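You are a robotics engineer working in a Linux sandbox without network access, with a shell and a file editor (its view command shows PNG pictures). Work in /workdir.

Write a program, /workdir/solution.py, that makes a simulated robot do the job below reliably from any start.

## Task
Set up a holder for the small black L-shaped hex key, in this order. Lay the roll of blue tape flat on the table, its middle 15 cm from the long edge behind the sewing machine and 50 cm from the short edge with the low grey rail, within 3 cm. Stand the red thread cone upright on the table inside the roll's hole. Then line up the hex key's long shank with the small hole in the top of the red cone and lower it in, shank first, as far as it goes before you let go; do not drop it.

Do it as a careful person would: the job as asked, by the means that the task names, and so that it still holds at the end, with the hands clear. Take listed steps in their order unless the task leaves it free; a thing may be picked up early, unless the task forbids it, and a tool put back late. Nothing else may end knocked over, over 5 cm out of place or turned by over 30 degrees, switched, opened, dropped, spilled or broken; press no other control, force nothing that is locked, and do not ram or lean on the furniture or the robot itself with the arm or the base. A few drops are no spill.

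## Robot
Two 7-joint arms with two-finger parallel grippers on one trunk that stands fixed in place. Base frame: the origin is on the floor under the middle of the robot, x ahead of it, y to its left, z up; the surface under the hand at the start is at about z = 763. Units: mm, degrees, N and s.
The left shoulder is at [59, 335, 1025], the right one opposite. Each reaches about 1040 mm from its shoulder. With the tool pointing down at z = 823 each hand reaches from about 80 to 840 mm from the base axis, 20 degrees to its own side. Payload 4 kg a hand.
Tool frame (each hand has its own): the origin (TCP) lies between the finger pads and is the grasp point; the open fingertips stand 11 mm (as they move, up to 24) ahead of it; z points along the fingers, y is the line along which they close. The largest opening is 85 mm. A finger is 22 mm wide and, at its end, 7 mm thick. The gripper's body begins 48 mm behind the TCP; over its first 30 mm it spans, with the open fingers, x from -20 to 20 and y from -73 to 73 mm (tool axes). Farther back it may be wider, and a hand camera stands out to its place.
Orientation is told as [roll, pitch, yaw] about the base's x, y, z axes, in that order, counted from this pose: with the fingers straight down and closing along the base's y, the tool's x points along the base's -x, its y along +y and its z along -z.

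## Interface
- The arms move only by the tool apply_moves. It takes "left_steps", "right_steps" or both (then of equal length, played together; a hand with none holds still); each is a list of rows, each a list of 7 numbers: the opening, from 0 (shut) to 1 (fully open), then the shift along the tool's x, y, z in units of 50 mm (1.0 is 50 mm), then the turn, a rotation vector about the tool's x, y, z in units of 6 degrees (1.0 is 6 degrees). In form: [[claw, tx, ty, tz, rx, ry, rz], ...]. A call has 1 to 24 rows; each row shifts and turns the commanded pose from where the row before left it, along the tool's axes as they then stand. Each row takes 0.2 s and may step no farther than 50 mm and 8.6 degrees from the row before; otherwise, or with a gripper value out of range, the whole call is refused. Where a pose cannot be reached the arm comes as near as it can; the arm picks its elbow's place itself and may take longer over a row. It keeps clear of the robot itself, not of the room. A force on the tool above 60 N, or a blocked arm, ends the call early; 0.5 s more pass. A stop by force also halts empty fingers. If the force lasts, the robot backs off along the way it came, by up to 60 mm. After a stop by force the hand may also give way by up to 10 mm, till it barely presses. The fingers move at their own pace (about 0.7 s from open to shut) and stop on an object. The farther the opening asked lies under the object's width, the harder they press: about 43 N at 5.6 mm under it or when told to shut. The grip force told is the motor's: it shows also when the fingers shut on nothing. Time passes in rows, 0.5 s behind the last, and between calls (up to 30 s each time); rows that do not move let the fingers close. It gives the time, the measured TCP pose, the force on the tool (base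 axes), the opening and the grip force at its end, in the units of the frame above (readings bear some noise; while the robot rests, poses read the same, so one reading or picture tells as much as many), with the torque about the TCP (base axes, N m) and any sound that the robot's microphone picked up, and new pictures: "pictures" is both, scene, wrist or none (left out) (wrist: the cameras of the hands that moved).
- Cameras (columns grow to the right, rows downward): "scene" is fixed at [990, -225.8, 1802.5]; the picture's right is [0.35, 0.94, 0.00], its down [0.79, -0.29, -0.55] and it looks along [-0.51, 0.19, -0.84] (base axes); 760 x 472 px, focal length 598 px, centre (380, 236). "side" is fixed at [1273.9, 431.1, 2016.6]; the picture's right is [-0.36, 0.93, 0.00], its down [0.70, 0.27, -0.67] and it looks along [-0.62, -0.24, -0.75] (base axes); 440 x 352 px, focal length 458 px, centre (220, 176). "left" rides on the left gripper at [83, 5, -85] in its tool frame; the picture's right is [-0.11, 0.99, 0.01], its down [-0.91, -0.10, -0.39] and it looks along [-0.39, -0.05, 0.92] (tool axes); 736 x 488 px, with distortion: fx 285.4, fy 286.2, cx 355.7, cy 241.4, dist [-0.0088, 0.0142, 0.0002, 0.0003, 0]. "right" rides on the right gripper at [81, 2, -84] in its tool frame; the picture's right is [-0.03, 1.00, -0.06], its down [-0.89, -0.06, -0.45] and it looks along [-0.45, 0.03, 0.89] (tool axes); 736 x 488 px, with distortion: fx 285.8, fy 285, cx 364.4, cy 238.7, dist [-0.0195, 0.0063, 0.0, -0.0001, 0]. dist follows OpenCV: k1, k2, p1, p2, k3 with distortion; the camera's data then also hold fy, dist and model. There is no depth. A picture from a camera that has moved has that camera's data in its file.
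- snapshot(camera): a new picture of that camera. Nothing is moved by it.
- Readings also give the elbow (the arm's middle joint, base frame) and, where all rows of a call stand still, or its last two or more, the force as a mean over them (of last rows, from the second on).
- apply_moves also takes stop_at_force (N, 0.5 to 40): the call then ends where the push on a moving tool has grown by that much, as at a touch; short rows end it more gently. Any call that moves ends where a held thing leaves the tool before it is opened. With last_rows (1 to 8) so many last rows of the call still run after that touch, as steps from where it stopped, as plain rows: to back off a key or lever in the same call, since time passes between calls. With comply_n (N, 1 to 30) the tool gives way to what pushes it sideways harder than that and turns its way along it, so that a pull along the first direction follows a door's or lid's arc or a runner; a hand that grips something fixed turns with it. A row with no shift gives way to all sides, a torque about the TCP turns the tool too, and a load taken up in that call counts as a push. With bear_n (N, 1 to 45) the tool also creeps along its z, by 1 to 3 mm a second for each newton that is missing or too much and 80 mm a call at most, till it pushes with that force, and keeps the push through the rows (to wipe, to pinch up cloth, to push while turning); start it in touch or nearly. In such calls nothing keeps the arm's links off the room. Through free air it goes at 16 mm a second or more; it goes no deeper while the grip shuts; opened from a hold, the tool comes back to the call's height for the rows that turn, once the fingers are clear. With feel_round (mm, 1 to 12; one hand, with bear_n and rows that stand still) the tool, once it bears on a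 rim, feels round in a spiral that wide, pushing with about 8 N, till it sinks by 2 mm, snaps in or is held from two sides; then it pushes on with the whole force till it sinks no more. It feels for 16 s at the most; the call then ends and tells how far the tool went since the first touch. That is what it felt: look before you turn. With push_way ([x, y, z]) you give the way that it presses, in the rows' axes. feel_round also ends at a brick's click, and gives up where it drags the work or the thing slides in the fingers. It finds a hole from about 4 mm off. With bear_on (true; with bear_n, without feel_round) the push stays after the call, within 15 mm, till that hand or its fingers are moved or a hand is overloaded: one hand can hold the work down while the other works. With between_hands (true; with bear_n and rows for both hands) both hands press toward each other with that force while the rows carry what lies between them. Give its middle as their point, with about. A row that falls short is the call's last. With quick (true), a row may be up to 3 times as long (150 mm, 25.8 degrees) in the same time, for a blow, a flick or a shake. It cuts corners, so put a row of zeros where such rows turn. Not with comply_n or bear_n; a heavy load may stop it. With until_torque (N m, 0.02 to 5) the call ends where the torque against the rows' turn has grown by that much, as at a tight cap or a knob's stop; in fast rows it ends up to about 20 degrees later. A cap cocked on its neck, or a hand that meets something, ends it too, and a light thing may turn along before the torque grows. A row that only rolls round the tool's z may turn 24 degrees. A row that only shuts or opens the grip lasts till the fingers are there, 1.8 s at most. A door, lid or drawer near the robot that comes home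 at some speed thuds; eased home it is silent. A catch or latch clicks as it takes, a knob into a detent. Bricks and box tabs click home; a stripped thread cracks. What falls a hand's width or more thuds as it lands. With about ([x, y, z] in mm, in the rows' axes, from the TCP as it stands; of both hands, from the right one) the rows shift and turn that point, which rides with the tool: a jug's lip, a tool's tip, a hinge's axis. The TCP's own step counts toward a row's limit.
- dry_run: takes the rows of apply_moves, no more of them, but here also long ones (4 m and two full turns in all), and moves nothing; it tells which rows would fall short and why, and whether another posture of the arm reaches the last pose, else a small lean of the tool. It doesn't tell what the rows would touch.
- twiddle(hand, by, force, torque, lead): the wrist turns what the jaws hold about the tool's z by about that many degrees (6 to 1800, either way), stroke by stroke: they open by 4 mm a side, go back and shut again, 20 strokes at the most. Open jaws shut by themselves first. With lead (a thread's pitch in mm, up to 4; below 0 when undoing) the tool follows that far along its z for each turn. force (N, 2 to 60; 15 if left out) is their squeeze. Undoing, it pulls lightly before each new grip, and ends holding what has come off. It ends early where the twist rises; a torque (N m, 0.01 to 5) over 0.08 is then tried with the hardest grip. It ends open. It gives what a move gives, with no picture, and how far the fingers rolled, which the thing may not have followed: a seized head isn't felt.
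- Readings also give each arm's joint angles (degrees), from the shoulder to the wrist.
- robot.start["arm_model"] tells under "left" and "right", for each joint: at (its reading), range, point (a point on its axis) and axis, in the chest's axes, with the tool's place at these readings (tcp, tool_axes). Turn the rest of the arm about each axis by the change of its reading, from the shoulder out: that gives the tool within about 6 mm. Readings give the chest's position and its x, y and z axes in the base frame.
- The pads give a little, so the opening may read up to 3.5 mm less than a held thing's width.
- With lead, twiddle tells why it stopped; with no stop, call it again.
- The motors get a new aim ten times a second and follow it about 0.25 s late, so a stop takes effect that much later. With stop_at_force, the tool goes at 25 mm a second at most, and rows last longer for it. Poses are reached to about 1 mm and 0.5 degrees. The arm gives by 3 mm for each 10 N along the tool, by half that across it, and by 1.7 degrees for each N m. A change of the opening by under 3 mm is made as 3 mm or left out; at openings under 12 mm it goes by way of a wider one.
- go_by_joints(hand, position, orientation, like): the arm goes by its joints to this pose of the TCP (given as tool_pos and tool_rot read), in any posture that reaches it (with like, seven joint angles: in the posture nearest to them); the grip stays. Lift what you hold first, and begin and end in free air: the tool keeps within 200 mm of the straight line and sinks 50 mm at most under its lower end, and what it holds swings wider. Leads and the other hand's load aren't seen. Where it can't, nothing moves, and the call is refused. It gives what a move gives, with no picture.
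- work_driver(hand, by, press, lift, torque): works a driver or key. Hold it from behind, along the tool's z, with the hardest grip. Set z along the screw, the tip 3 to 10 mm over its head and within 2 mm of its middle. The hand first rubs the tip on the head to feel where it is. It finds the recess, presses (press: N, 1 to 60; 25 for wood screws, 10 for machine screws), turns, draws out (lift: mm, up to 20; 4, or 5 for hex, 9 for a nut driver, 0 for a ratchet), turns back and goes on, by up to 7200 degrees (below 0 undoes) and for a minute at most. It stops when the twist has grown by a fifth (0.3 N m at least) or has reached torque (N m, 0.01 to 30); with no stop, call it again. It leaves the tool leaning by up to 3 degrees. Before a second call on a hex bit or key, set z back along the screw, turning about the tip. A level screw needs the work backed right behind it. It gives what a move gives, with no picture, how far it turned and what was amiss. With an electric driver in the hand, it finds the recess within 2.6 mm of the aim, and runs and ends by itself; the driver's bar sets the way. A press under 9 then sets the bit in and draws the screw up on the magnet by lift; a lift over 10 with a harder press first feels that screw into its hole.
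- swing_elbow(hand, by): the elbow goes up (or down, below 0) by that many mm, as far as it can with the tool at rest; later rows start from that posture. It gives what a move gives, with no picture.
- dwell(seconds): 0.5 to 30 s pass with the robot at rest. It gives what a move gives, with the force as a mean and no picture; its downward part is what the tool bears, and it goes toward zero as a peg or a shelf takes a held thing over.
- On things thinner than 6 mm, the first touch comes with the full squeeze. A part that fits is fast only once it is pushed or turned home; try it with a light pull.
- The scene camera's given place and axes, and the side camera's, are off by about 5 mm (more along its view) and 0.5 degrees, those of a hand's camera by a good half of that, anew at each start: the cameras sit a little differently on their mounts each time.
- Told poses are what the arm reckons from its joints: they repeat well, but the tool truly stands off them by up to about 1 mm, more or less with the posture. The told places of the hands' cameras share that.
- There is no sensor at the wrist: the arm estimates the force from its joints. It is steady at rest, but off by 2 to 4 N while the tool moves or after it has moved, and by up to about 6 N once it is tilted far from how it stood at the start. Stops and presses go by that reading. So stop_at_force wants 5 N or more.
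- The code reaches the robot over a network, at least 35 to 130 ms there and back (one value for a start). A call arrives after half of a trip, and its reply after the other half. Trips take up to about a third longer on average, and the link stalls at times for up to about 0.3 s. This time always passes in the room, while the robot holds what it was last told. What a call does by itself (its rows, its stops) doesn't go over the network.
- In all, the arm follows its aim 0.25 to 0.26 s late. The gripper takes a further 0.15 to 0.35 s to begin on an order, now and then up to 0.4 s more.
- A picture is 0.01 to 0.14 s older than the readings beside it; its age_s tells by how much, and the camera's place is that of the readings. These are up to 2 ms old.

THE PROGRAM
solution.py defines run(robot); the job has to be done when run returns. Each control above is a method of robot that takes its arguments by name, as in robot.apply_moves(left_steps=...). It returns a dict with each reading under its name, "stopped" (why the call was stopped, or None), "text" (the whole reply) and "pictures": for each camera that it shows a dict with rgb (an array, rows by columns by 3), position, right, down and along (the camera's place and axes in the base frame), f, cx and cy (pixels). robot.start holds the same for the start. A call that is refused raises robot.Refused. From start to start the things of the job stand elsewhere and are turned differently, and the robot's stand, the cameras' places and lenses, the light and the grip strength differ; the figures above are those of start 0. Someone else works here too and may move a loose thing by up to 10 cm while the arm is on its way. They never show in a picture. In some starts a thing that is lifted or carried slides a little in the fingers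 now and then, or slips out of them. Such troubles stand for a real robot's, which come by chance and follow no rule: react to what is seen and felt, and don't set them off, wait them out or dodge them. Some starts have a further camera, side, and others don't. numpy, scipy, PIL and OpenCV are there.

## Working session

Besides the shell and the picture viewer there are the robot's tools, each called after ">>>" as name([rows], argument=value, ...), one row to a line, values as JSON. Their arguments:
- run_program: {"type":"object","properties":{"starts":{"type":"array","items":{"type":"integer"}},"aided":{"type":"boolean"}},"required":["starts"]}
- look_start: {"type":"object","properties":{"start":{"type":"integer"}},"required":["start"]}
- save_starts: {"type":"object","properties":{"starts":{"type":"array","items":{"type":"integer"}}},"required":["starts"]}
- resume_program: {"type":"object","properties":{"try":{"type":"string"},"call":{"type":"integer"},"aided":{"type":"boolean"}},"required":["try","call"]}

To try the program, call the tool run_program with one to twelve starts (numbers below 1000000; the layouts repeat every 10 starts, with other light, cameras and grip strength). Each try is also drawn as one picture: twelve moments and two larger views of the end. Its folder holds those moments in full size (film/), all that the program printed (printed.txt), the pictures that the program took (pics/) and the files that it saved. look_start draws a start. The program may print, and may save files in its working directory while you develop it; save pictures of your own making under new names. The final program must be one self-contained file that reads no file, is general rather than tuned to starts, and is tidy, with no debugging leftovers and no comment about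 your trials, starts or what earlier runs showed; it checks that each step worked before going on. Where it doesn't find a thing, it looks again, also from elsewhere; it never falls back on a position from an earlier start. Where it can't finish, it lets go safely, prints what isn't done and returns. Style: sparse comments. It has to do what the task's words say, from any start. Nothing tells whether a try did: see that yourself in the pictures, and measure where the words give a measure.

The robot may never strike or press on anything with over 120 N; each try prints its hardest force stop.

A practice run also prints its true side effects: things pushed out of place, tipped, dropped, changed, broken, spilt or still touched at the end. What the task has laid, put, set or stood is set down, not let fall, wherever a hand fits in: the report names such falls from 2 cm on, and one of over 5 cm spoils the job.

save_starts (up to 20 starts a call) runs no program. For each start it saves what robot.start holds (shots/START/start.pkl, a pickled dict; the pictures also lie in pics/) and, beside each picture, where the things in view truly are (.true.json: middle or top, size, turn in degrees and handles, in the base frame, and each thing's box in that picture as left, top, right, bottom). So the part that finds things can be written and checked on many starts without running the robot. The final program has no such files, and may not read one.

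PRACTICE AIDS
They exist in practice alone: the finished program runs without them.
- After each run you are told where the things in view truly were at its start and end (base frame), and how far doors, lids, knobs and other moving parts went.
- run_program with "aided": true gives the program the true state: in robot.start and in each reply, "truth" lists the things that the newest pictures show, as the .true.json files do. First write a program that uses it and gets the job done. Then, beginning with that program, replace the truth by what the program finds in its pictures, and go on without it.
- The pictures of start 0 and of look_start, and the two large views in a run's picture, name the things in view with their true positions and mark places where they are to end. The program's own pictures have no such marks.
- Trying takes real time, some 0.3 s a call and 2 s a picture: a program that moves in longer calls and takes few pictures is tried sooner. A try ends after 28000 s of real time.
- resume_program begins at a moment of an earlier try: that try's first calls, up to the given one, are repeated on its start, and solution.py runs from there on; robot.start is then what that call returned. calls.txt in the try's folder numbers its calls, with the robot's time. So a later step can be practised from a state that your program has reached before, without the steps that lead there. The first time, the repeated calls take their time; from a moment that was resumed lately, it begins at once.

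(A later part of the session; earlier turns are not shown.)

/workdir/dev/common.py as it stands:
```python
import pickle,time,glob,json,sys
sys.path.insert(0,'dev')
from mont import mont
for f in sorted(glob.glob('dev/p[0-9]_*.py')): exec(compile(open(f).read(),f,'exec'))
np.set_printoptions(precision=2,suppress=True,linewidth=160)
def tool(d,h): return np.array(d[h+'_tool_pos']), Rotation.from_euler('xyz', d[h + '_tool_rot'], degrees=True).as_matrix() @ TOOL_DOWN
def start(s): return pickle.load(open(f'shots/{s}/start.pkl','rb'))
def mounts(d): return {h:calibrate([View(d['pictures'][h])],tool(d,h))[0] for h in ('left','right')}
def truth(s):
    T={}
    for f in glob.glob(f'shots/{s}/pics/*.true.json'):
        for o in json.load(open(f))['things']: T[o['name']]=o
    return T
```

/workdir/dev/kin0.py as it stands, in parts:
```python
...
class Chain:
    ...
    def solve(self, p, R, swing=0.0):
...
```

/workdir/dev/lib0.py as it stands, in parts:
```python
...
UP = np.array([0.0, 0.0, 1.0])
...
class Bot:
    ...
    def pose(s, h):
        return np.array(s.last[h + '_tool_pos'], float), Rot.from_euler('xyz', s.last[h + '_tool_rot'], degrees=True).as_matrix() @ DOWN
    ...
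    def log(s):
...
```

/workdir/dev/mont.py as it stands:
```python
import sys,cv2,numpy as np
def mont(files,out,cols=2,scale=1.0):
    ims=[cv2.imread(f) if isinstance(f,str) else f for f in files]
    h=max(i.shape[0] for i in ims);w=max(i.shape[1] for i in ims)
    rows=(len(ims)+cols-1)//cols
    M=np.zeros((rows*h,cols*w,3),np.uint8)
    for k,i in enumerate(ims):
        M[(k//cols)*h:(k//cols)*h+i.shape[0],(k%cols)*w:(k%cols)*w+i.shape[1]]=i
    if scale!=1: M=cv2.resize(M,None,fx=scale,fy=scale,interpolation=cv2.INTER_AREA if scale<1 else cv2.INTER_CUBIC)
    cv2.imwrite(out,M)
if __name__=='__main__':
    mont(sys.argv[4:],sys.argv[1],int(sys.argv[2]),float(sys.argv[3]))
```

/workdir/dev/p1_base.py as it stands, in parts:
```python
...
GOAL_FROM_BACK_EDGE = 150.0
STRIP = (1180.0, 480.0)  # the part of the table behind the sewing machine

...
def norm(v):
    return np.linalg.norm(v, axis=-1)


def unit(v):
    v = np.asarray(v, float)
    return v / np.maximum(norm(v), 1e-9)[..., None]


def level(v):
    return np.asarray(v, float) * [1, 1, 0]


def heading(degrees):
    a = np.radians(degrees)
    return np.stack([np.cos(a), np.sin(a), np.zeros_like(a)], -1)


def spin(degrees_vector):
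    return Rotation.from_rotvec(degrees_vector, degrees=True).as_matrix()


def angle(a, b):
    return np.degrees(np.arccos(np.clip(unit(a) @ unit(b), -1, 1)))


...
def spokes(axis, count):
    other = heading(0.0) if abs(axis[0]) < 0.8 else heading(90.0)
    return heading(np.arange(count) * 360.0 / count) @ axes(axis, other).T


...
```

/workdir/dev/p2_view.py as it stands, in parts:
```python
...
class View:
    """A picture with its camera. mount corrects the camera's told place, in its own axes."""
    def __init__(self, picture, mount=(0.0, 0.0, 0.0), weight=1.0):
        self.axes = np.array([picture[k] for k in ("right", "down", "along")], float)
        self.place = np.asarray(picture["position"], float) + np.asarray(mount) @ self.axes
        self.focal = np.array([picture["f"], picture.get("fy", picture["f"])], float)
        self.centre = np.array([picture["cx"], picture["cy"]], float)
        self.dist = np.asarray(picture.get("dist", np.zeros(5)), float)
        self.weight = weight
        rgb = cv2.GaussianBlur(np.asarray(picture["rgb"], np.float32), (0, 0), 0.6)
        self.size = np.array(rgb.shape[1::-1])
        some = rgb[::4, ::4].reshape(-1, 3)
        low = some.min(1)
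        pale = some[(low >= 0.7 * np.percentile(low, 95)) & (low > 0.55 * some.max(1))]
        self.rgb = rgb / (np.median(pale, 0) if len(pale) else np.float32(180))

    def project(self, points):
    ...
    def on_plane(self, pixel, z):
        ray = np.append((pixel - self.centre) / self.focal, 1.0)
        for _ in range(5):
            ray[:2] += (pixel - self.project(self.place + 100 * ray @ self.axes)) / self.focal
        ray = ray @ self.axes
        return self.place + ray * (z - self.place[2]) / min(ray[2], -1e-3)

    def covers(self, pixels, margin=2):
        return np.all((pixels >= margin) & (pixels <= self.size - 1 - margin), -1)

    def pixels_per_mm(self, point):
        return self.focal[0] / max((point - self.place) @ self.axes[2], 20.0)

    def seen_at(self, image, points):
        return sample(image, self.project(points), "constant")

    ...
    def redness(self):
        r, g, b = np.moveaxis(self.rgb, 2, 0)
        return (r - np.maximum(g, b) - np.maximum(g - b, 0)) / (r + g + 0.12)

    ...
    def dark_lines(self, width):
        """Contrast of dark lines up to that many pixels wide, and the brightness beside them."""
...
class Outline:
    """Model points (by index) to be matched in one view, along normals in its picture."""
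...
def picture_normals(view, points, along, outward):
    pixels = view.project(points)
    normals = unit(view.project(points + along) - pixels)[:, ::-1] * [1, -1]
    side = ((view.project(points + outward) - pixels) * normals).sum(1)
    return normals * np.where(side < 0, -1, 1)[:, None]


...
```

View /workdir/dev/z.png

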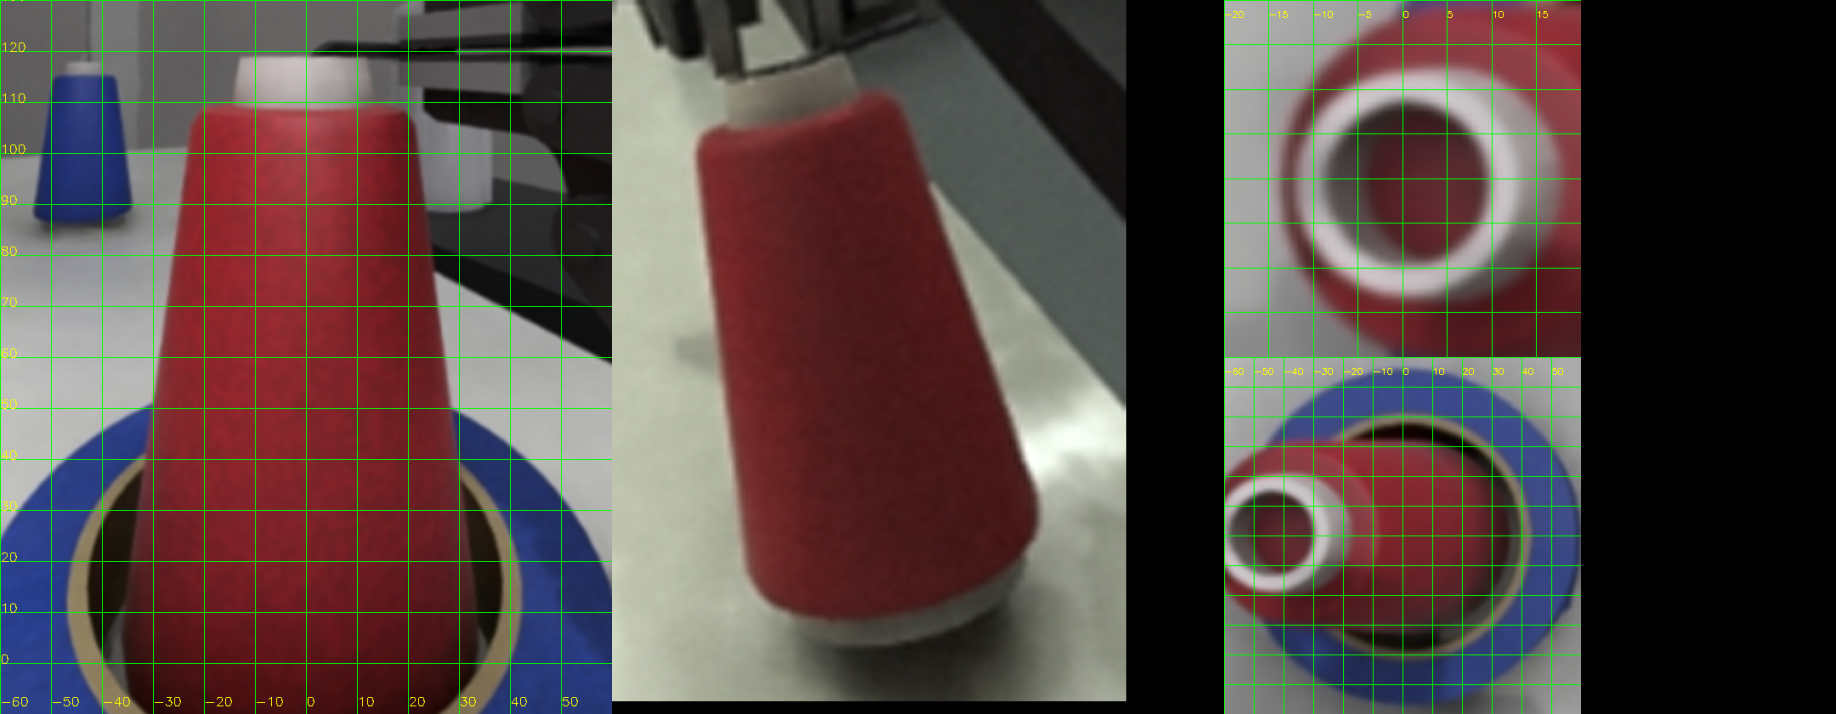

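```bash
cd /workdir; cat > dev/p3_things.py <<'E'
# ---------------------------------------------------------------- the things

def silhouette(view, points, count=60):
    """Indices of the points that lie on their convex outline in the view, and its normals there."""
    pixels = view.project(points)
    hull = cv2.convexHull(pixels.astype(np.float32))[:, 0].astype(float)
    sides = np.roll(hull, -1, 0) - hull
    ends = np.cumsum(norm(sides))
    at = (np.arange(count) + 0.5) * ends[-1] / count
    k = np.searchsorted(ends, at)
    along = unit(sides[k])
    normals = along[:, ::-1] * [1, -1]
    apart = pixels - (hull[k] + sides[k] - along * (ends[k] - at)[:, None])[:, None]
    merit = (apart * normals[:, None]).sum(-1) - 0.05 * abs((apart * along[:, None]).sum(-1))
    return merit.argmax(1), normals


def circles(radii, heights, count):
    ring = heading(np.arange(count) * 360.0 / count)
    return np.concatenate([ring * r + UP * z for r, z in zip(radii, heights)])


@dataclass(eq=False)
class Thing:
    origin: np.ndarray
    axes: np.ndarray
    size: np.ndarray

    @cached_property
    def points(self):
        return self.origin + self.shape() @ self.axes.T

    @property
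    def axis(self):
        return self.axes[:, 2]

    def carried(self, start, end):
        """The thing after the hand that holds it has gone from one pose to another."""
        turn = end[1] @ start[1].T
        return replace(self, origin=end[0] + turn @ (self.origin - start[0]), axes=turn @ self.axes)

    def refined(self, views, shift, tilt=0.01, size=0.01, reaches=(6, 3, 2), about=None):
        """Fitted to the views, with the given freedom along and around the axes of the pose about."""
        pivot, frame = about or (self.origin, np.eye(3))

        def varied(x):
            turn = spin(frame @ x[3:6])
            return replace(self, origin=pivot + frame @ x[:3] + turn @ (self.origin - pivot),
                           axes=turn @ self.axes, size=self.size + x[6:])

        spread = np.concatenate([np.ones(3) * shift, np.ones(3) * tilt, np.ones(len(self.size)) * size])
        x, shares = fit(lambda x: varied(x).points, lambda x, view: varied(x).outlines(view), views, spread, reaches)
        return varied(x), shares

    def inner_edge(self, view, image, least, count):
        """The outline of a hole in the top: the last points of the shape."""
        index = np.arange(len(self.points))[-count:]
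        rim = self.points[index]
        inward = unit(rim.mean(0) - rim)
        return Outline(index, picture_normals(view, rim, np.cross(self.axis, inward), inward), image, least)


class Roll(Thing):
    """The origin is the middle of its underside, the size its outer radius."""
    CORE, HOLE, HEIGHT = 0.728, 0.675, 0.445  # as shares of the radius

    @property
    def radius(self):
        return self.size[0]

    @property
    def top(self):
        return self.origin + self.axis * self.HEIGHT * self.radius

    def shape(self):
        side = circles([1, 1, 1], np.linspace(0, self.HEIGHT, 3), 90)
        return np.concatenate([side, circles([self.CORE], [self.HEIGHT], 60)]) * self.radius

    def outlines(self, view):
        return [Outline(*silhouette(view, self.points[:-60]), view.blueness, 0.1, weight=0.5),
                self.inner_edge(view, view.blueness, 0.1, 60)]


class Cone(Thing):
    """The origin is the middle of its foot, the size its height."""
    HEIGHT, FOOT_RADIUS = 118.0, 34.0

    @property
    def top(self):
        return self.origin + self.axis * self.size[0]

    @property
    def upright(self):
        return angle(self.axis, UP) < 8

    def shape(self):
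        heights = np.concatenate([[8.0], np.linspace(11, 106, 14), [108.0]])
        thread = circles(np.interp(heights, [8, 11, 106, 108], [31.5, 33.0, 21.5, 20.0]), heights, 60)
        return np.concatenate([thread, circles([9.0], [self.HEIGHT], 24)]) * self.size[0] / self.HEIGHT

    def outlines(self, view):
        found = [Outline(*silhouette(view, self.points[:-24]), view.redness, 0.08)]
        if angle(view.place - self.top, self.axis) < 60 and view.pixels_per_mm(self.top) > 0.9:
            found.append(self.inner_edge(view, np.log(view.rgb.min(2) + 0.15), 0.15, 24))
        return found


class Key(Thing):
    """The origin is its corner; x runs along the shank, y along the short arm, the size is their lengths."""
    LENGTHS, THICKNESS = (93.5, 34.5), 3.0

    @property
    def shank(self):
        return self.axes[:, 0]

    @property
    def arm(self):
        return self.axes[:, 1]

    @property
    def tip(self):
        return self.origin + self.shank * self.size[0]

    def shape(self):
        shank, arm = np.diag([*self.size, 0])[:2]
        return np.concatenate([np.outer(np.linspace(0.08, 0.94, 24), shank),
                               np.outer(np.linspace(0.2, 0.88, 10), arm), [shank, arm]])

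    def outlines(self, view):
        lines, _ = view.dark_lines(self.THICKNESS * view.pixels_per_mm(self.points.mean(0)))
        ways = np.array([self.shank] * 24 + [self.arm] * 10 + [self.shank, self.arm])
        along = unit(view.project(self.points + ways) - view.project(self.points))
        return [Outline(np.arange(34), along[:34, ::-1] * [1, -1], lines, 0.1, find_ridges),
                Outline(np.arange(34, 36), along[34:], lines, 0.08, weight=2.0)]


@dataclass(eq=False)
class Table:
    """corner: where the back edge meets the rail's edge; along runs down the back edge, inward away from it."""
    corner: np.ndarray
    inward: np.ndarray

    @property
    def along(self):
        return np.cross(UP, self.inward)

    @property
    def z(self):
        return self.corner[2]

    def point(self, along, inward, height=0.0):
        return self.corner + np.stack(np.broadcast_arrays(along, inward, height), -1) @ [self.along, self.inward, UP]

    def local(self, points):
        return (points - self.corner) @ np.column_stack([self.along, self.inward, UP])

    def under(self, point):
        return level(point) + UP * self.z

    def on_strip(self, points, margin=0.0):
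        place = self.local(points)[..., :2]
        return np.all((place >= margin) & (place <= np.array(STRIP) - margin), -1)


def floor_plan(z, step):
    x, y = np.meshgrid(np.arange(0, 1400, step), np.arange(-1000, 1000, step))
    return np.stack([x, y, np.full(x.shape, z)], -1)


def locate_roll(views, z, z_spread, table=None):
    """Looks for a blue ring with a hole that is not blue."""
    step = 4.0
    grid = floor_plan(z + 24, step)
    radius = np.hypot(*np.mgrid[-24:25, -24:25]) * step
    ring, hole, around = (radius > 42) & (radius < 53), radius < 30, (radius > 82) & (radius < 94)
    pattern = (ring / ring.sum() - hole / hole.sum() - 0.5 * around / around.sum()).astype(np.float32)
    votes = sum(np.maximum(cv2.filter2D(v.seen_at(np.float32(v.blueness > 0.14), grid), -1, pattern) - 0.2, 0)
                for v in views)
    if table:
        votes = votes * table.on_strip(grid)
    if votes.max() < 0.3:
        return None
    roll = Roll(grid.reshape(-1, 3)[votes.argmax()] - UP * 24, np.eye(3), np.array([56.0]))
    roll, shares = roll.refined(views, (15, 15, z_spread), size=5, reaches=(14, 10, 6, 4))
    return roll if max(shares) > 0.4 else None


def locate_table(views, z, inside):
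    """Finds the back edge, which the things lie along, and the short edge at its rail end."""
    step = 3.0
    grid = floor_plan(z, step)
    places, normals, weights = [], [], []
    for view in views:
        low = view.rgb.min(2)
        light = cv2.GaussianBlur(view.seen_at(np.minimum(low, 1.0), grid), (0, 0), 1.0)
        slope = np.stack([cv2.Sobel(light, cv2.CV_32F, 1, 0), cv2.Sobel(light, cv2.CV_32F, 0, 1)], -1)
        edge = cv2.Canny(*(np.int16(s * 500) for s in np.moveaxis(slope, 2, 0)), 120, 180, L2gradient=True) > 0
        place, normal = grid[edge], np.pad(unit(slope[edge]), ((0, 0), (0, 1)))
        keep = view.covers(view.project(place - 12 * normal))
        keep &= view.seen_at(low, place - 12 * normal) < 0.72 * view.seen_at(low, place + 12 * normal)
        for depth in (12, 30, 60):
            keep &= view.seen_at(view.bare, place + depth * normal) > 0.5
        from_outside = ((view.place - place) * normal).sum(1) < 0
        places.append(place[keep])
        normals.append(normal[keep])
        weights.append(np.where(from_outside[keep], 0.3, 1.0) * np.sqrt(view.weight))
    places, normals, weights = map(np.concatenate, (places, normals, weights))

    def best_line(way, usable, farthest):
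        depth = (inside - places) @ way
        facing = usable & (normals @ way > 0.95)
        votes = np.histogram(depth[facing], np.arange(0, farthest, 3.0), weights=weights[facing])[0]
        votes = np.convolve(votes, [0.3, 0.6, 0.9, 1, 0.9, 0.6, 0.3], "same")
        return votes.max() * step, facing & (abs(depth - 3.0 * votes.argmax() - 1.5) < 12)

    inward = max(heading(np.arange(-100, 100, 0.5)), key=lambda way: best_line(way, True, STRIP[1])[0])
    length, back = best_line(inward, True, STRIP[1])
    if length < 250:
        return None
    middle = np.average(places[back], 0, weights[back])
    along = np.cross(UP, inward)
    lean = np.polyfit((places[back] - middle) @ along, (places[back] - middle) @ inward, 1, w=weights[back])[0]
    inward = unit(inward - lean * along)
    along, depth = np.cross(UP, inward), (places - middle) @ inward
    length, side = best_line(along, (depth > 10) & (depth < 260), STRIP[0])
    if length < 60:
        return None
    return Table(middle + along * np.average((places[side] - middle) @ along, weights=weights[side] ** 2), inward)


def red_overlap(cone, views):
    """How well the cone's thread covers what is red around it, summed over the views."""
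    total = 0.0
    for view in views:
        pixels = view.project(cone.points[:-24:4])
        if view.covers(pixels).mean() < 0.5:
            continue
        margin = 15 * view.pixels_per_mm(cone.origin)
        low = np.maximum(pixels.min(0) - margin, 0).astype(int)
        high = np.minimum(pixels.max(0) + margin, view.size).astype(int)
        red = view.redness[low[1]:high[1], low[0]:high[0]] > 0.17
        model = cv2.fillConvexPoly(np.zeros(red.shape, np.uint8), cv2.convexHull(np.int32(pixels - low + 0.5)), 1) > 0
        total += ((red & model).sum() / max((red | model).sum(), 1)) ** 2
    return total


def locate_cone(views, table, height=Cone.HEIGHT):
    """Tries the cone, standing and lying, at each red patch over the table."""
    guesses = []
    for view in views:
        red = cv2.morphologyEx(np.uint8(view.redness > 0.2), cv2.MORPH_OPEN, np.ones((3, 3), np.uint8))
        _, _, stats, middles = cv2.connectedComponentsWithStats(red)
        for area, pixel in zip(stats[1:, cv2.CC_STAT_AREA], middles[1:]):
            standing, lying = view.on_plane(pixel, table.z + 52), view.on_plane(pixel, table.z + 29)
            if table.on_strip(standing, -20) and 900 < area / view.pixels_per_mm(standing) ** 2 < 16000:
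                guesses.append((standing, UP))
                guesses += [(lying, unit(way - 0.12 * UP)) for way in heading(np.arange(0, 360, 20.0))]
    cones = [Cone(middle - 52 * axis, axes(axis, spokes(axis, 1)[0]), np.array([height])) for middle, axis in guesses]
    if not cones:
        return None
    cone = max(cones, key=lambda c: red_overlap(c, views))
    cone, _ = cone.refined(views, (15, 15, 8), 12, reaches=(16, 12, 8, 5, 4))
    if cone.upright and cone.origin[2] < table.z + 12:
        cone = replace(cone, origin=table.under(cone.origin + 52 * cone.axis), axes=np.eye(3))
    cone, shares = cone.refined(views, (5, 5, 0.5), reaches=(5, 3))
    return cone if max(shares) > 0.45 else None


def key_in_view(view, table, area, height):
    """The best match of a dark L that lies flat within an area of the table, and its contrast."""
    step = 1.5
    (a0, i0), (a1, i1) = area
    grid = table.point(*np.meshgrid(np.arange(a0, a1, step), np.arange(i0, i1, step)), height)
    seen = view.covers(view.project(grid))
    if not seen.any():
        return None, 0.0
    lines, beside = view.dark_lines(Key.THICKNESS * view.pixels_per_mm(np.median(grid[seen], 0)))
    plan = np.minimum(view.seen_at(lines * (beside > 0.35), grid), 0.4)
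    plan = cv2.GaussianBlur(cv2.dilate(plan, np.ones((3, 3), np.uint8)), (0, 0), 0.7) - cv2.blur(plan, (15, 15))

    def mean_along(degrees, start, end):
        reach = int(end / step) + 2
        kernel = np.zeros((2 * reach + 1,) * 2, np.float32)
        cells = np.int32(reach + 0.5 + np.outer(np.arange(start, end, 0.5) / step, heading(degrees)[:2]))
        np.add.at(kernel, (cells[:, 1], cells[:, 0]), 1 / len(cells))
        return cv2.filter2D(plan, -1, kernel, borderType=cv2.BORDER_CONSTANT)

    best = (None, 0.0)
    for first in np.arange(0, 90, 3.0):
        turns = first + np.arange(4) * 90.0
        near = [mean_along(a, 5, 31) for a in turns]
        ways = heading(turns) @ [table.along, table.inward, UP]
        for k in range(4):
            shank = np.minimum(near[k], mean_along(turns[k], 35, 88)) - np.maximum(near[k - 2], 0)
            for j in ((k + 1) % 4, (k - 1) % 4):
                score = np.minimum(shank, near[j] - np.maximum(near[j - 2], 0)) + 0.1 * (shank + near[j])
                if score.max() > best[1]:
                    frame = np.column_stack([ways[k], ways[j], np.cross(ways[k], ways[j])])
                    best = Key(grid.reshape(-1, 3)[score.argmax()], frame, np.array(Key.LENGTHS)), score.max()
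    return best


def locate_key(views, table, near=None, height=Key.THICKNESS / 2):
    area = np.array([(-10.0, -10.0), STRIP])
    if near is not None:
        area = np.clip(table.local(near)[:2] + [[-200], [200]], *area)
    found = [(*key_in_view(view, table, area, height), view) for view in views]
    for key, contrast, view in sorted(found, key=lambda f: -f[1]):
        if contrast > 0.06:
            key, shares = key.refined([view], (5, 5, 0.01), (0.01, 0.01, 4), 3, reaches=(6, 5, 4))
            if shares[0] > 0.7:
                return key
    return None


E
cat > dev/t_find.py <<'E'
exec(open('dev/common.py').read())
for s in (map(int,sys.argv[1:]) if sys.argv[1:] else range(40)):
    d=start(s);M=mounts(d);T=truth(s)
    vs=[View(p,M[c]) if c in M else View(p,weight=0.05) for c,p in d['pictures'].items()]
    t0=time.time()
    roll=locate_roll(vs,760,20); t1=time.time()
    leaf=T["table's back leaf"]; U=heading(leaf['yaw']);V=np.cross(U,UP); goal=leaf['top']-90*U+15*V
    tb=locate_table(vs,roll.origin[2],roll.origin); t2=time.time()
    if tb is None: print(s,'no table'); continue
    cone=locate_cone(vs,tb); t3=time.time()
    k=T['hex key'];kx=heading(k['yaw']);ky=np.cross(UP,kx);kc=k['centre']+kx*46-ky*16.5
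    ks=[key_in_view(v,tb,np.array([(-10.0, -10.0), STRIP]),1.5) for v in vs]; t4=time.time()
    key=locate_key(vs[1:2],tb)
    print(s,'roll',roll.origin-[*T['masking tape']['centre'][:2],leaf['top'][2]],'%.1f'%(2*roll.radius-T['masking tape']['size'][0]),'goal',(tb.point(500,150)-goal)[:2].round(),'cone',cone and (cone.origin-T['red thread cone']['centre'])[:2].round(1),cone and cone.upright,
      'key',key and (key.origin-kc)[:2].round(1),key and key.size.round(1),' '.join('%.2f%s'%(c,'' if a and norm(a.origin-kc)<30 else 'X') for a,c in ks),flush=True)
print(np.diff([t0,t1,t2,t3,t4]))
E
python3 dev/t_find.py
```

```text
0 roll [-1.38  1.66 -5.8 ] 1.4 goal [ -8. -24.] cone [-0.2 -0.2] True key [ 0.6 -0. ] [94.4 35. ] 0.35 0.30 0.28 0.17X
1 roll [ 0.13  0.22 -1.61] 0.2 goal [-20.  -7.] cone [ 3.4 -0.1] True key [ 101.5 -359. ] [93.  33.6] 0.14X 0.23X 0.20X 0.12X
2 roll [-2.13 -0.91 -0.85] -0.5 goal [ -8. -18.] cone [-1.1 -0. ] True key [-1.6  1.4] [92.8 34.2] 0.35 0.32 0.35 0.13X
3 roll [-1.06  0.49 -1.  ] -1.0 goal [ -5. -18.] cone [-1.1  0.4] True key [-2.6  0.5] [92.9 34.3] 0.27 0.26 0.32 0.19
4 roll [ 1.2  -0.17  0.54] -1.2 goal [ -6. -23.] cone [-0.8 -3.3] True key [-0.7  1.2] [93.6 33.8] 0.17X 0.34 0.27 0.16X
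5 roll [  2.15   0.75 -10.76] 2.8 goal [ -9. -30.] cone [4.  4.6] True key [ 0.4 -8. ] [95.2 36.1] 0.17X 0.36 0.35 0.19
6 roll [-0.83  0.33 -3.43] 0.6 goal [ -7. -21.] cone [-0.8  0.6] True key [ 1.3 -0.3] [93.3 35. ] 0.24 0.35 0.29 0.31
7 roll [ 0.05 -0.54 -3.75] 0.3 goal [ -7. -23.] cone [-0.3  0.2] True key [ 1.7 -1.8] [93.7 34.9] 0.32 0.33 0.32 0.19
8 roll [ 0.73 -2.14 -5.62] 2.1 goal [-12. -27.] cone [ 0.5 -3. ] True key [-1.4 -2.7] [93.7 34.3] 0.30 0.31 0.32 0.22
9 roll [-1.46  2.29  2.33] -1.0 goal [ -2. -11.] cone [-0.5  1.2] True key [-0.4  5.2] [92.7 34.7] 0.33 0.36 0.12X 0.24
10 roll [ 0.87  0.74 -3.96] 1.1 goal [ -7. -22.] cone [0.1 0.9] True key [ 1.1 -0.3] [94.1 34.6] 0.30 0.29 0.19 0.30
11 roll [-0.53 -0.25 -6.54] 2.5 goal [-23. -12.] cone [0.7 0.8] True key [ 101.  -357.4] [93.5 34.4] 0.22X 0.22X 0.11 0.16X
12 roll [-0.18  0.87 -3.57] 0.1 goal [ -9. -19.] cone [-0.   1.7] True key [-2.1  1.3] [93.2 34.6] 0.34 0.37 0.12X 0.14X
13 roll [-0.4   1.62 -6.98] 0.0 goal [ -9. -27.] cone [-2.   0.3] True key [ 0.1 -2.6] [94.4 34.9] 0.34 0.29 0.31 0.14X
14 roll [ 3.2  -1.07 -0.73] 0.2 goal [-10. -19.] cone [ 2.6 -1.2] True key [-2.3 -0.6] [93.2 34.5] 0.23 0.27 0.13X 0.26
15 roll [-0.26 -0.03 -2.9 ] 0.9 goal [ -6. -22.] cone [-0.8  0.3] True key [-1.  -1.8] [93.3 35.2] 0.30 0.35 0.19 0.20
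16 no table
17 roll [-0.74 -1.43 -5.57] 1.1 goal [ -7. -28.] cone [-2.4 -0.4] True key [-0.  -3.6] [93.2 34.8] 0.27 0.29 0.35 0.15
18 roll [-0.23 -1.44 -2.96] 1.1 goal [-11. -23.] cone [-0.  -0.8] True key [-0.3 -0.6] [93.2 34.1] 0.34 0.36 0.34 0.16X
19 roll [-1.56 -1.89 -1.89] 0.1 goal [ -7. -25.] cone [-1.8 -2. ] True key [-1.3 -3.3] [93.4 35.2] 0.29 0.36 0.34 0.17
20 roll [ 2.01 -0.54 -4.29] 1.0 goal [-10. -26.] cone [0.4 1. ] True key [ 0.4 -1.9] [93.9 35. ] 0.32 0.34 0.32 0.22
21 roll [-5.07  0.66 -3.13] -1.2 goal [-22. -11.] cone [-2.5 -0.2] True key [ 101.8 -358.4] [93.5 34.4] 0.12X 0.24X 0.27 0.17X
22 roll [-2.14 -0.71  0.58] -0.4 goal [ -8. -15.] cone [-1.5 -0.7] True key [-0.7  2.1] [92.3 34.4] 0.28 0.36 0.35 0.19
23 roll [-0.56 -1.07 -1.33] -1.5 goal [-10. -25.] cone [ 0.1 -1.4] True key [232.5 -50.1] [93.4 34.4] 0.28 0.15X 0.30 0.16X
24 no table
25 roll [ 1.96 -1.24 -6.35] 1.5 goal [ -8. -28.] cone [2.5 0.5] True key [ 0.6 -5.7] [94.5 35.7] 0.35 0.35 0.19X 0.22
26 roll [ 2.02  1.21 -5.57] 0.9 goal [-12. -22.] cone [ 1.1 -0.8] True key [ 3.3 -0.9] [94.1 34.8] 0.33 0.36 0.33 0.15
27 roll [-0.23  0.49 -8.05] 1.9 goal [ -8. -27.] cone [-1.2  1.3] True key [ 0.7 -2.6] [94.3 35.1] 0.35 0.31 0.35 0.20
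28 roll [-0.09 -1.15 -0.64] 0.8 goal [ -9. -19.] cone [-0.3 -0.4] True key [-0.4  0.7] [93.  34.4] 0.24 0.32 0.32 0.15
29 roll [-0.24 -0.52 -0.71] -0.3 goal [ -4. -22.] cone [-1.1 -0.9] True key [ 1.8 -1.6] [93.6 34.6] 0.29 0.31 0.35 0.28
30 roll [ 2.72  0.09 -4.37] 1.0 goal [-15. -25.] cone [0.9 1.3] True key [ 1.2 -1.5] [94.3 34.9] 0.31 0.34 0.33 0.16X
31 roll [ 3.76 -1.37 -7.9 ] 1.9 goal [-22. -12.] cone [ 2.5 -2. ] True key [ 102.1 -363. ] [93.5 34.5] 0.19X 0.23X 0.18 0.14X
32 roll [-2.68 -0.89 -0.52] -0.6 goal [ -9. -17.] cone [-0.8 -1.1] True key [-1.4  0.7] [92.8 34.6] 0.31 0.37 0.14X 0.19
33 roll [ 1.2   1.93 -2.58] -2.2 goal [ -9. -19.] cone [0.1 1.4] True key [0.3 0.9] [93.6 34.2] 0.28 0.33 0.30 0.34
34 roll [-0.49 -1.34 -3.47] 1.2 goal [-17. -25.] cone [0.2 1. ] True key [-1.  -2.5] [94.1 34.3] 0.20X 0.32 0.08X 0.21
35 roll [-2.72  1.5  -2.64] 0.4 goal [-10. -19.] cone [-1.1  0.4] True key [-0.2  0. ] [93.1 35.3] 0.26 0.36 0.12X 0.15
36 roll [-0.07 -1.29 -4.17] 0.4 goal [ -8. -25.] cone [ 0.  -1.7] True key [ 2.3 -2.4] [93.7 35.1] 0.34 0.24 0.33 0.14X
37 roll [-0.6  -0.95  0.66] 0.3 goal [-10. -18.] cone [ 0.9 -0.4] True key [0. 1.] [92.9 34.5] 0.29 0.36 0.34 0.30
38 roll [ 1.29  2.1  -6.88] 2.1 goal [-11. -25.] cone [1.1 1.4] True key [ 1.7 -0.9] [93.7 34.1] 0.24 0.36 0.25 0.20
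39 roll [-1.34  0.2  -0.85] 0.4 goal [ -7. -19.] cone [-1.8  0.8] True key [-1.2  0.2] [93.2 35.2] 0.29 0.35 0.14X 0.15X
[0.11 0.3  0.27 9.97]
```

```bash
cd /workdir; sed -i 's/self.centre = np.array(\[picture\["cx"\], picture\["cy"\]\], float)/self.centre = np.array([picture["cx"], picture["cy"]], float) - 0.5/' dev/p2_view.py; sed -i 's/STRIP = (1180.0/STRIP = (1220.0/' dev/p1_base.py
cat > dev/t_bias.py <<'E'
exec(open('dev/common.py').read())
out=[];oc=[];Ms=[]
class Inner(Roll):
    def outlines(s,v): return Roll.outlines(s,v)[1:]
class Outer(Roll):
    def outlines(s,v): return Roll.outlines(s,v)[:1]
for s in range(40):
    d=start(s);M=mounts(d);T=truth(s);Ms+=list(M.values())
    t=T['masking tape'];z=T["table's back leaf"]['top'][2]
    for h in M:
        v=View(d['pictures'][h],M[h]); row=[]
        for K in (Inner,Outer):
            r0=K(np.array([*t['centre'][:2],z]),np.eye(3),np.array([t['size'][0]/2]))
            r,sh=r0.refined([v],(5,5,.01),size=3)
            away=unit(level(r0.origin-v.place)); e=r.origin-r0.origin
            row+=[e[0],e[1],e@away,r.radius-r0.radius,sh[0]]
        c0=Cone(np.array([*T['red thread cone']['centre'][:2],z]),np.eye(3),np.array([118.]))
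        c,sh=c0.refined([v],(5,5,.01),size=3);away=unit(level(c0.origin-v.place)); e=c.origin-c0.origin
        if sh[0]>.9: oc.append([e[0],e[1],e@away,c.size[0]])
        if min(row[4],row[9])>.9: out.append(row)
for o in (out,oc,Ms): o=np.array(o);print(len(o),o.mean(0),'\n   ',o.std(0))
ims=[]
for s,c in [(1,'scene'),(1,'right'),(1,'left'),(21,'left'),(21,'right'),(11,'right'),(31,'right'),(31,'scene')]:
    t=json.load(open(f'shots/{s}/pics/000_{c}.true.json'))
    o=[o for o in t['things'] if o['name']=='hex key']
    if not o: continue
    l,t_,r,b=o[0]['box'];cx,cy=(l+r)//2,(t_+b)//2;h=max(r-l,b-t_)//2+12
    im=cv2.copyMakeBorder(cv2.imread(f'shots/{s}/pics/000_{c}.png'),100,100,100,100,0)
    ims.append(cv2.resize(im[cy-h+100:cy+h+100,cx-h+100:cx+h+100],(300,300),interpolation=cv2.INTER_CUBIC))
for s in (16,24):
    for c in ('scene','right','left','side'): ims.append(cv2.resize(cv2.imread(f'shots/{s}/pics/000_{c}.png'),(380,260),interpolation=cv2.INTER_AREA))
mont(ims,'dev/z.png',4)
E
python3 dev/t_bias.py
```

```text
58 [-1.13  0.59 -1.6  -0.5   1.   -0.65  0.03 -0.8  -0.31  1.  ] 
    [1.95 2.   1.82 1.31 0.01 1.98 1.65 1.76 0.28 0.01]
55 [ -0.72  -0.02  -1.3  118.43] 
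    [1.65 1.86 1.66 0.62]
80 [-0.25 -0.32  0.29] 
    [1.75 1.7  3.77]
```

View /workdir/dev/z.png

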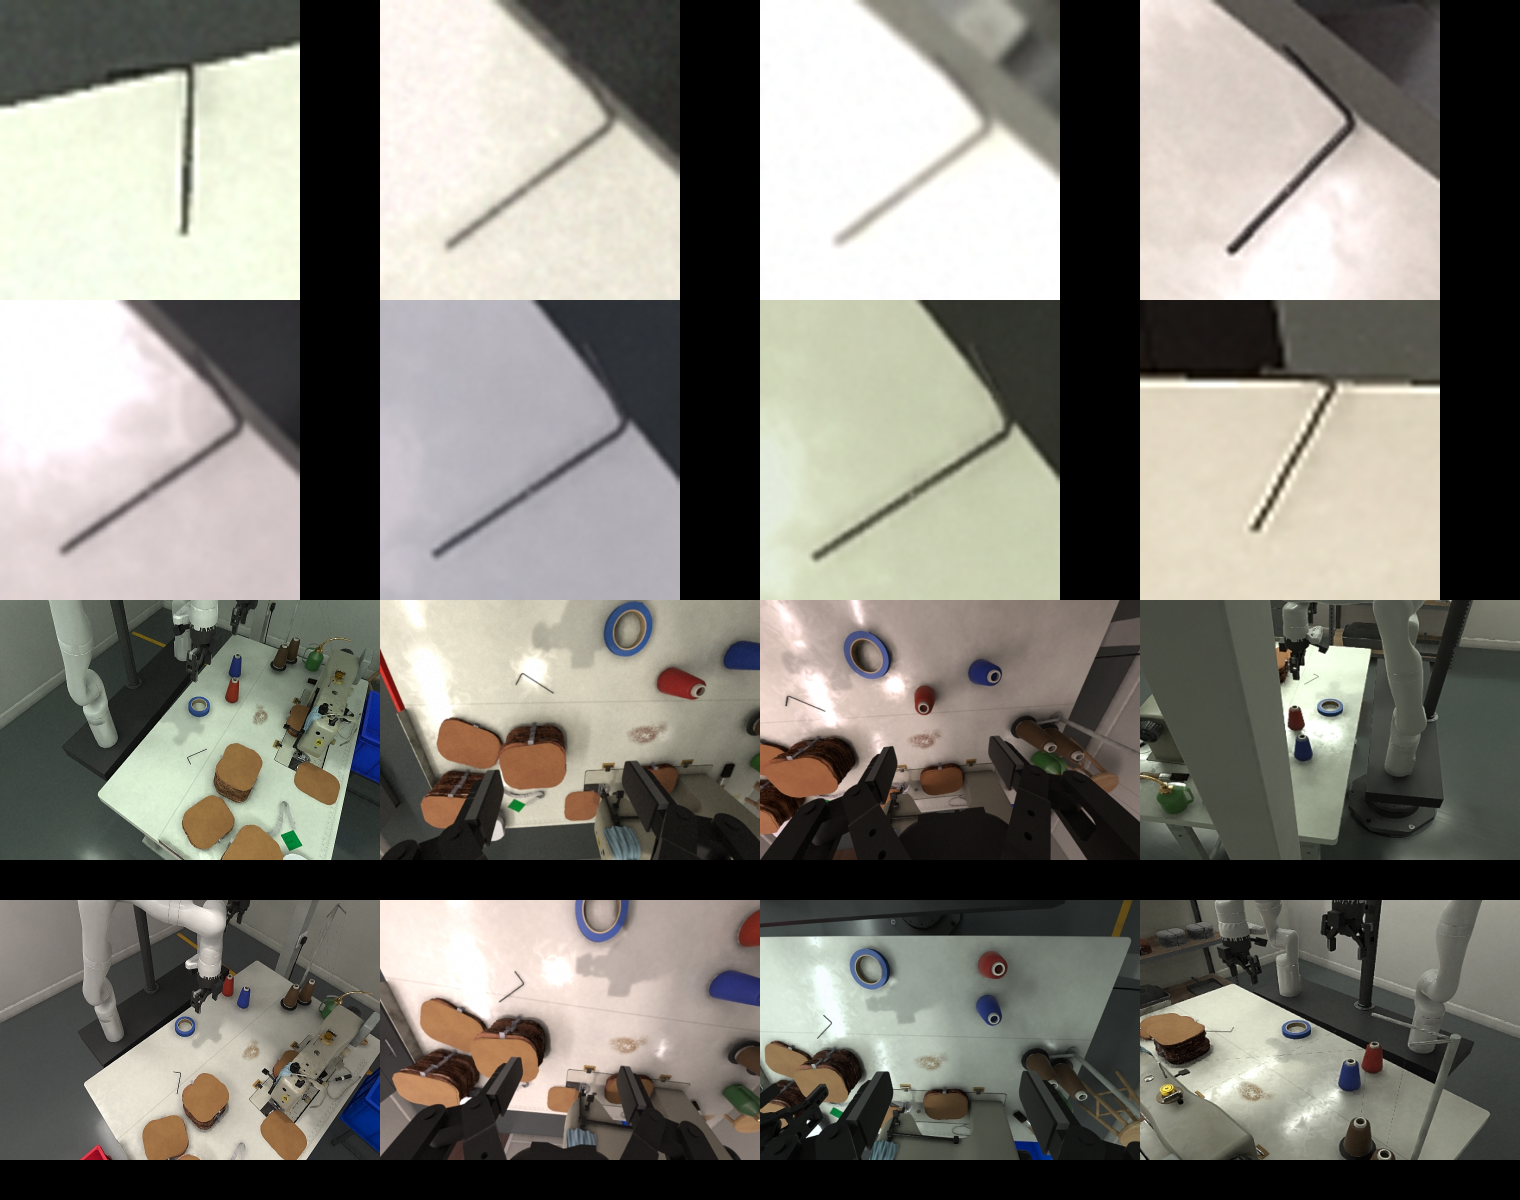

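```bash
cd /workdir; cat > dev/t_bias.py <<'E'
exec(open('dev/common.py').read())
rows={'cal':[],'raw':[],'scene':[]}
for s in range(40):
    d=start(s);M=mounts(d);T=truth(s)
    t=T['masking tape'];z=T["table's back leaf"]['top'][2]
    for h in ['left','right','scene']:
      for mode in (['cal','raw'] if h in M else ['scene']):
        v=View(d['pictures'][h],M[h] if mode=='cal' else np.zeros(3))
        r0=Roll(np.array([*t['centre'][:2],z]),np.eye(3),np.array([t['size'][0]/2]))
        c0=Cone(np.array([*T['red thread cone']['centre'][:2],z]),np.eye(3),np.array([118.]))
        for o in (r0,c0):
            r,sh=o.refined([v],(9,9,.01),size=3,reaches=(15,8,4,3))
            if sh[0]>.9:
                p0=v.project(o.points.mean(0));e=v.project(r.points.mean(0))-p0
                rows[mode].append([*(p0-v.centre),*e,r.size[0]/o.size[0]-1,o is r0,M[h][2] if h in M else 0,v.dist[0]])
for k,r in rows.items():
    r=np.array(r);print(k,len(r))
    for a in (0,1):
        A=np.c_[np.ones(len(r)),r[:,a]/100,r[:,a]/100*r[:,6]/4,r[:,a]/100*r[:,7]/.02];c=np.linalg.lstsq(A,r[:,2+a],rcond=None)[0];print('  ',c,(r[:,2+a]-A@c).std())
    q=r[r[:,5]>0];print('   size',np.polyfit(q[:,6]/4+1e-9*np.arange(len(q)),q[:,4]*100,1),q[:,4].mean()*100,q[:,4].std()*100)
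E
python3 dev/t_bias.py
```

```text
cal 120
   [ 0.33 -0.57  0.07 -0.02] 1.1622184025990707
   [-0.69 -0.22 -0.35 -0.08] 1.2124709625005718
   size [-0.06 -0.4 ] -0.4097234237579284 1.430798055672677
raw 120
   [ 0.57 -0.53  1.18 -0.09] 1.7798105894936915
   [-0.53 -0.19  0.9  -0.11] 1.4310564798212633
   size [ 0.6  -0.42] -0.35208041077963953 1.591188227950329
scene 61
   [ 0.37 -0.21  0.    0.  ] 3.6468828436343257
   [0.56 0.83 0.   0.  ] 3.3791711742346733
   size [-28640432.97         0.09] -0.4369381383665409 1.6710810850652043
```

```bash
cd /workdir; cat > dev/p4_kin.py <<'E'
# ---------------------------------------------------------------- the arms' kinematics

def line(start, end, step=30.0, turn_step=7.0, long_way=False):
    """Evenly spaced poses after start, up to end."""
    turn = Rotation.from_matrix(end[1] @ start[1].T).as_rotvec(degrees=True)
    if long_way:
        turn = turn - 360 * unit(turn)
    count = int(max(1, np.ceil(norm(end[0] - start[0]) / step), np.ceil(norm(turn) / turn_step)))
    shares = np.arange(1, count + 1)[:, None] / count
    return list(zip(start[0] + shares * (end[0] - start[0]), spin(shares * turn) @ start[1]))


def route(poses, step=30.0, turn_step=7.0):
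    return [pose for a, b in zip(poses, poses[1:]) for pose in line(a, b, step, turn_step)]


def shifted(pose, by):
    return pose[0] + by, pose[1]


def backed(pose, by):
    return shifted(pose, -by * pose[1][:, 2])


def zyz_angles(matrix, branch):
    return [np.arctan2(branch * matrix[1, 2], branch * matrix[0, 2]), branch * np.arccos(np.clip(matrix[2, 2], -1, 1)),
            np.arctan2(branch * matrix[2, 1], -branch * matrix[2, 0])]


class Chain:
    """One arm's joints, turned back to where they all read zero and the arm points straight up."""

    def __init__(self, start, side):
        model = start["arm_model"][side]
        chest = np.array(start["chest axes"], float)
        points = np.array([*model["point"], model["tcp"]]) @ chest + start["chest position"]
        ways = unit(np.array([*model["axis"], *model["tool_axes"]]) @ chest)
        for k, reading in enumerate(model["at"]):
            back = spin(-reading * ways[k]).T
            points[k + 1:] = (points[k + 1:] - points[k]) @ back + points[k]
            ways[k + 1:] = ways[k + 1:] @ back
        self.base, self.links = points[0], np.diff(points, axis=0)
        self.ways, self.tool = ways[:7], axes(ways[9], ways[7])
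        self.crosses = np.cross(np.eye(3), self.ways[:, None])
        self.shoulder = level(points[0]) + UP * points[1, 2]
        self.upper, self.fore, self.hand = np.diff(points[1::2, 2])
        self.limits = np.array(model["range"], float).T

    def forward(self, joints):
        """The tool's pose, a point on each joint's axis, and these axes."""
        a = np.radians(joints)[:, None, None]
        turns = np.eye(3) + np.sin(a) * self.crosses + (1 - np.cos(a)) * (self.crosses @ self.crosses)
        frame, points, ways = np.eye(3), [self.base], []
        for turn, link, way in zip(turns, self.links, self.ways):
            frame = frame @ turn
            ways.append(frame @ way)
            points.append(points[-1] + frame @ link)
        return (points[-1], frame @ self.tool), np.array(points[:7]), np.array(ways)

    def slack(self, joints):
        return np.minimum(joints - self.limits[0], self.limits[1] - joints).min()

    def postures(self, pose, swings=(0.0,)):
        """Joint angles for a pose, with the elbow swung by the given angles from straight up."""
        reach = backed(pose, self.hand)[0] - self.shoulder
        out = (self.upper ** 2 - self.fore ** 2 + reach @ reach) / (2 * norm(reach))
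        if abs(out) >= self.upper:
            return []
        way, found = unit(reach), []
        for swing in swings:
            rise = spin(way * swing) @ axes(way, UP)[:, 0]
            upper = way * out + rise * np.sqrt(self.upper ** 2 - out ** 2)
            hinge = np.cross(rise, way)
            shoulder, elbow = (axes(link, np.cross(hinge, link)) for link in (upper, reach - upper))
            first = min((zyz_angles(shoulder, branch) for branch in (1, -1)), key=lambda q: abs(q[2]))
            for branch in (1, -1):
                last = zyz_angles(elbow.T @ pose[1] @ self.tool.T, branch)
                joints = np.array([*np.degrees(first), angle(upper, reach - upper), *np.degrees(last)])
                found.append(joints * np.sign(self.ways.sum(1)))
        return [joints for joints in found if self.slack(joints) > 5]

    def track(self, joints, poses, slack=3.0):
        """Joint angles along the poses with the least joint motion; None if they run into a limit."""
        found = []
        for position, frame in poses:
            for _ in range(6):
                (tcp, tool), points, ways = self.forward(joints)
                error = np.concatenate([position - tcp, 100 * np.cross(tool.T, frame.T).sum(0)])
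                if norm(error) < 2:
                    break
                slopes = np.vstack([np.cross(ways, tcp - points).T, 200 * ways.T])
                joints = joints + np.degrees(slopes.T @ np.linalg.solve(slopes @ slopes.T + 25 * np.eye(6), error))
            else:
                return None
            if self.slack(joints) < slack:
                return None
            found.append(joints)
        return found


E
cat > dev/t_kin.py <<'E'
exec(open('dev/common.py').read())
d=start(0)
for h,a,b in [('right',[-6.4,27,-40.2,105.8,21,55.1,-38],[-62.3,84.6,-73.8,109.3,-15.1,51.2,22.6]),('right',[-62.3,84.6,-73.8,109.3,-15.1,51.2,22.6],[-47.2, 89.9, -78.8, 123.5, -20.2, 20.3, 28.0]),('right',[-17.6, 23.7, -54.0, 117.8, 25.0, 50.5, -52.3],[-76.6, 95.9, -82.3, 124.7, 5.4, 39.3, 4.4]),('left',[-7.8, 10.7, -34.4, 78.4, 6.0, 92.7, 154.1],[-65.3, 12.7, -69.3, 90.8, 11.8, 84.6, 175.5])]:
    c=Chain(d,h);a=np.array(a);b=np.array(b)
    t=time.time();P=line(c.forward(a)[0],c.forward(b)[0],50,12);q=c.track(a,P,-50);print(len(P),time.time()-t,q[-1],b)
    print(c.forward(a)[0][0],c.postures(c.forward(a)[0],(0,20)))
E
python3 dev/t_kin.py
```

```text
8 0.0028409957885742188 [-61.84  82.85 -71.82 109.32 -18.    51.94  25.54] [-62.3  84.6 -73.8 109.3 -15.1  51.2  22.6]
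[ 428.5  -178.    912.75] [array([ 22.48,  21.36,   0.  , 106.84,   0.12,  52.08, -17.56]), array([ -8.62,  26.51, -43.41, 106.84,  21.9 ,  55.57, -39.53]), array([  -8.62,   26.51,  -43.41,  106.84, -158.1 ,  -55.57,  140.47])]
4 0.0012454986572265625 [-47.22  90.01 -78.91 123.5  -19.78  20.24  27.59] [-47.2  89.9 -78.8 123.5 -20.2  20.3  28. ]
[ 427.67 -178.42  988.54] [array([-21.65,  51.85,   0.  , 110.78, -64.61,  98.38,  74.19]), array([ -21.65,   51.85,    0.  ,  110.78,  115.39,  -98.38, -105.81]), array([-38.41,  54.81, -24.62, 110.78, -56.86,  82.27,  65.21]), array([ -38.41,   54.81,  -24.62,  110.78,  123.14,  -82.27, -114.79])]
8 0.002079486846923828 [-76.64  93.57 -80.24 124.91   0.94  38.96   9.44] [-76.6  95.9 -82.3 124.7   5.4  39.3   4.4]
[ 365.28 -195.44  904.74] [array([ 23.83,  14.69,   0.  , 119.1 ,   0.08,  46.18, -25.75]), array([-17.86,  21.6 , -53.88, 119.1 ,  22.9 ,  50.08, -51.05]), array([ -17.86,   21.6 ,  -53.88,  119.1 , -157.1 ,  -50.08,  128.95])]
4 0.0012040138244628906 [-30.12   5.22 -23.63  91.63   1.95  83.45 186.48] [-65.3  12.7 -69.3  90.8  11.8  84.6 175.5]
[ 412.83  203.22 1145.02] [array([ 19.74,   8.27,   0.  ,  79.3 ,  -0.03,  92.39, 160.26]), array([ 67.45,  14.51,  63.8 ,  79.3 , 166.94, -94.05,  -5.34])]
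```

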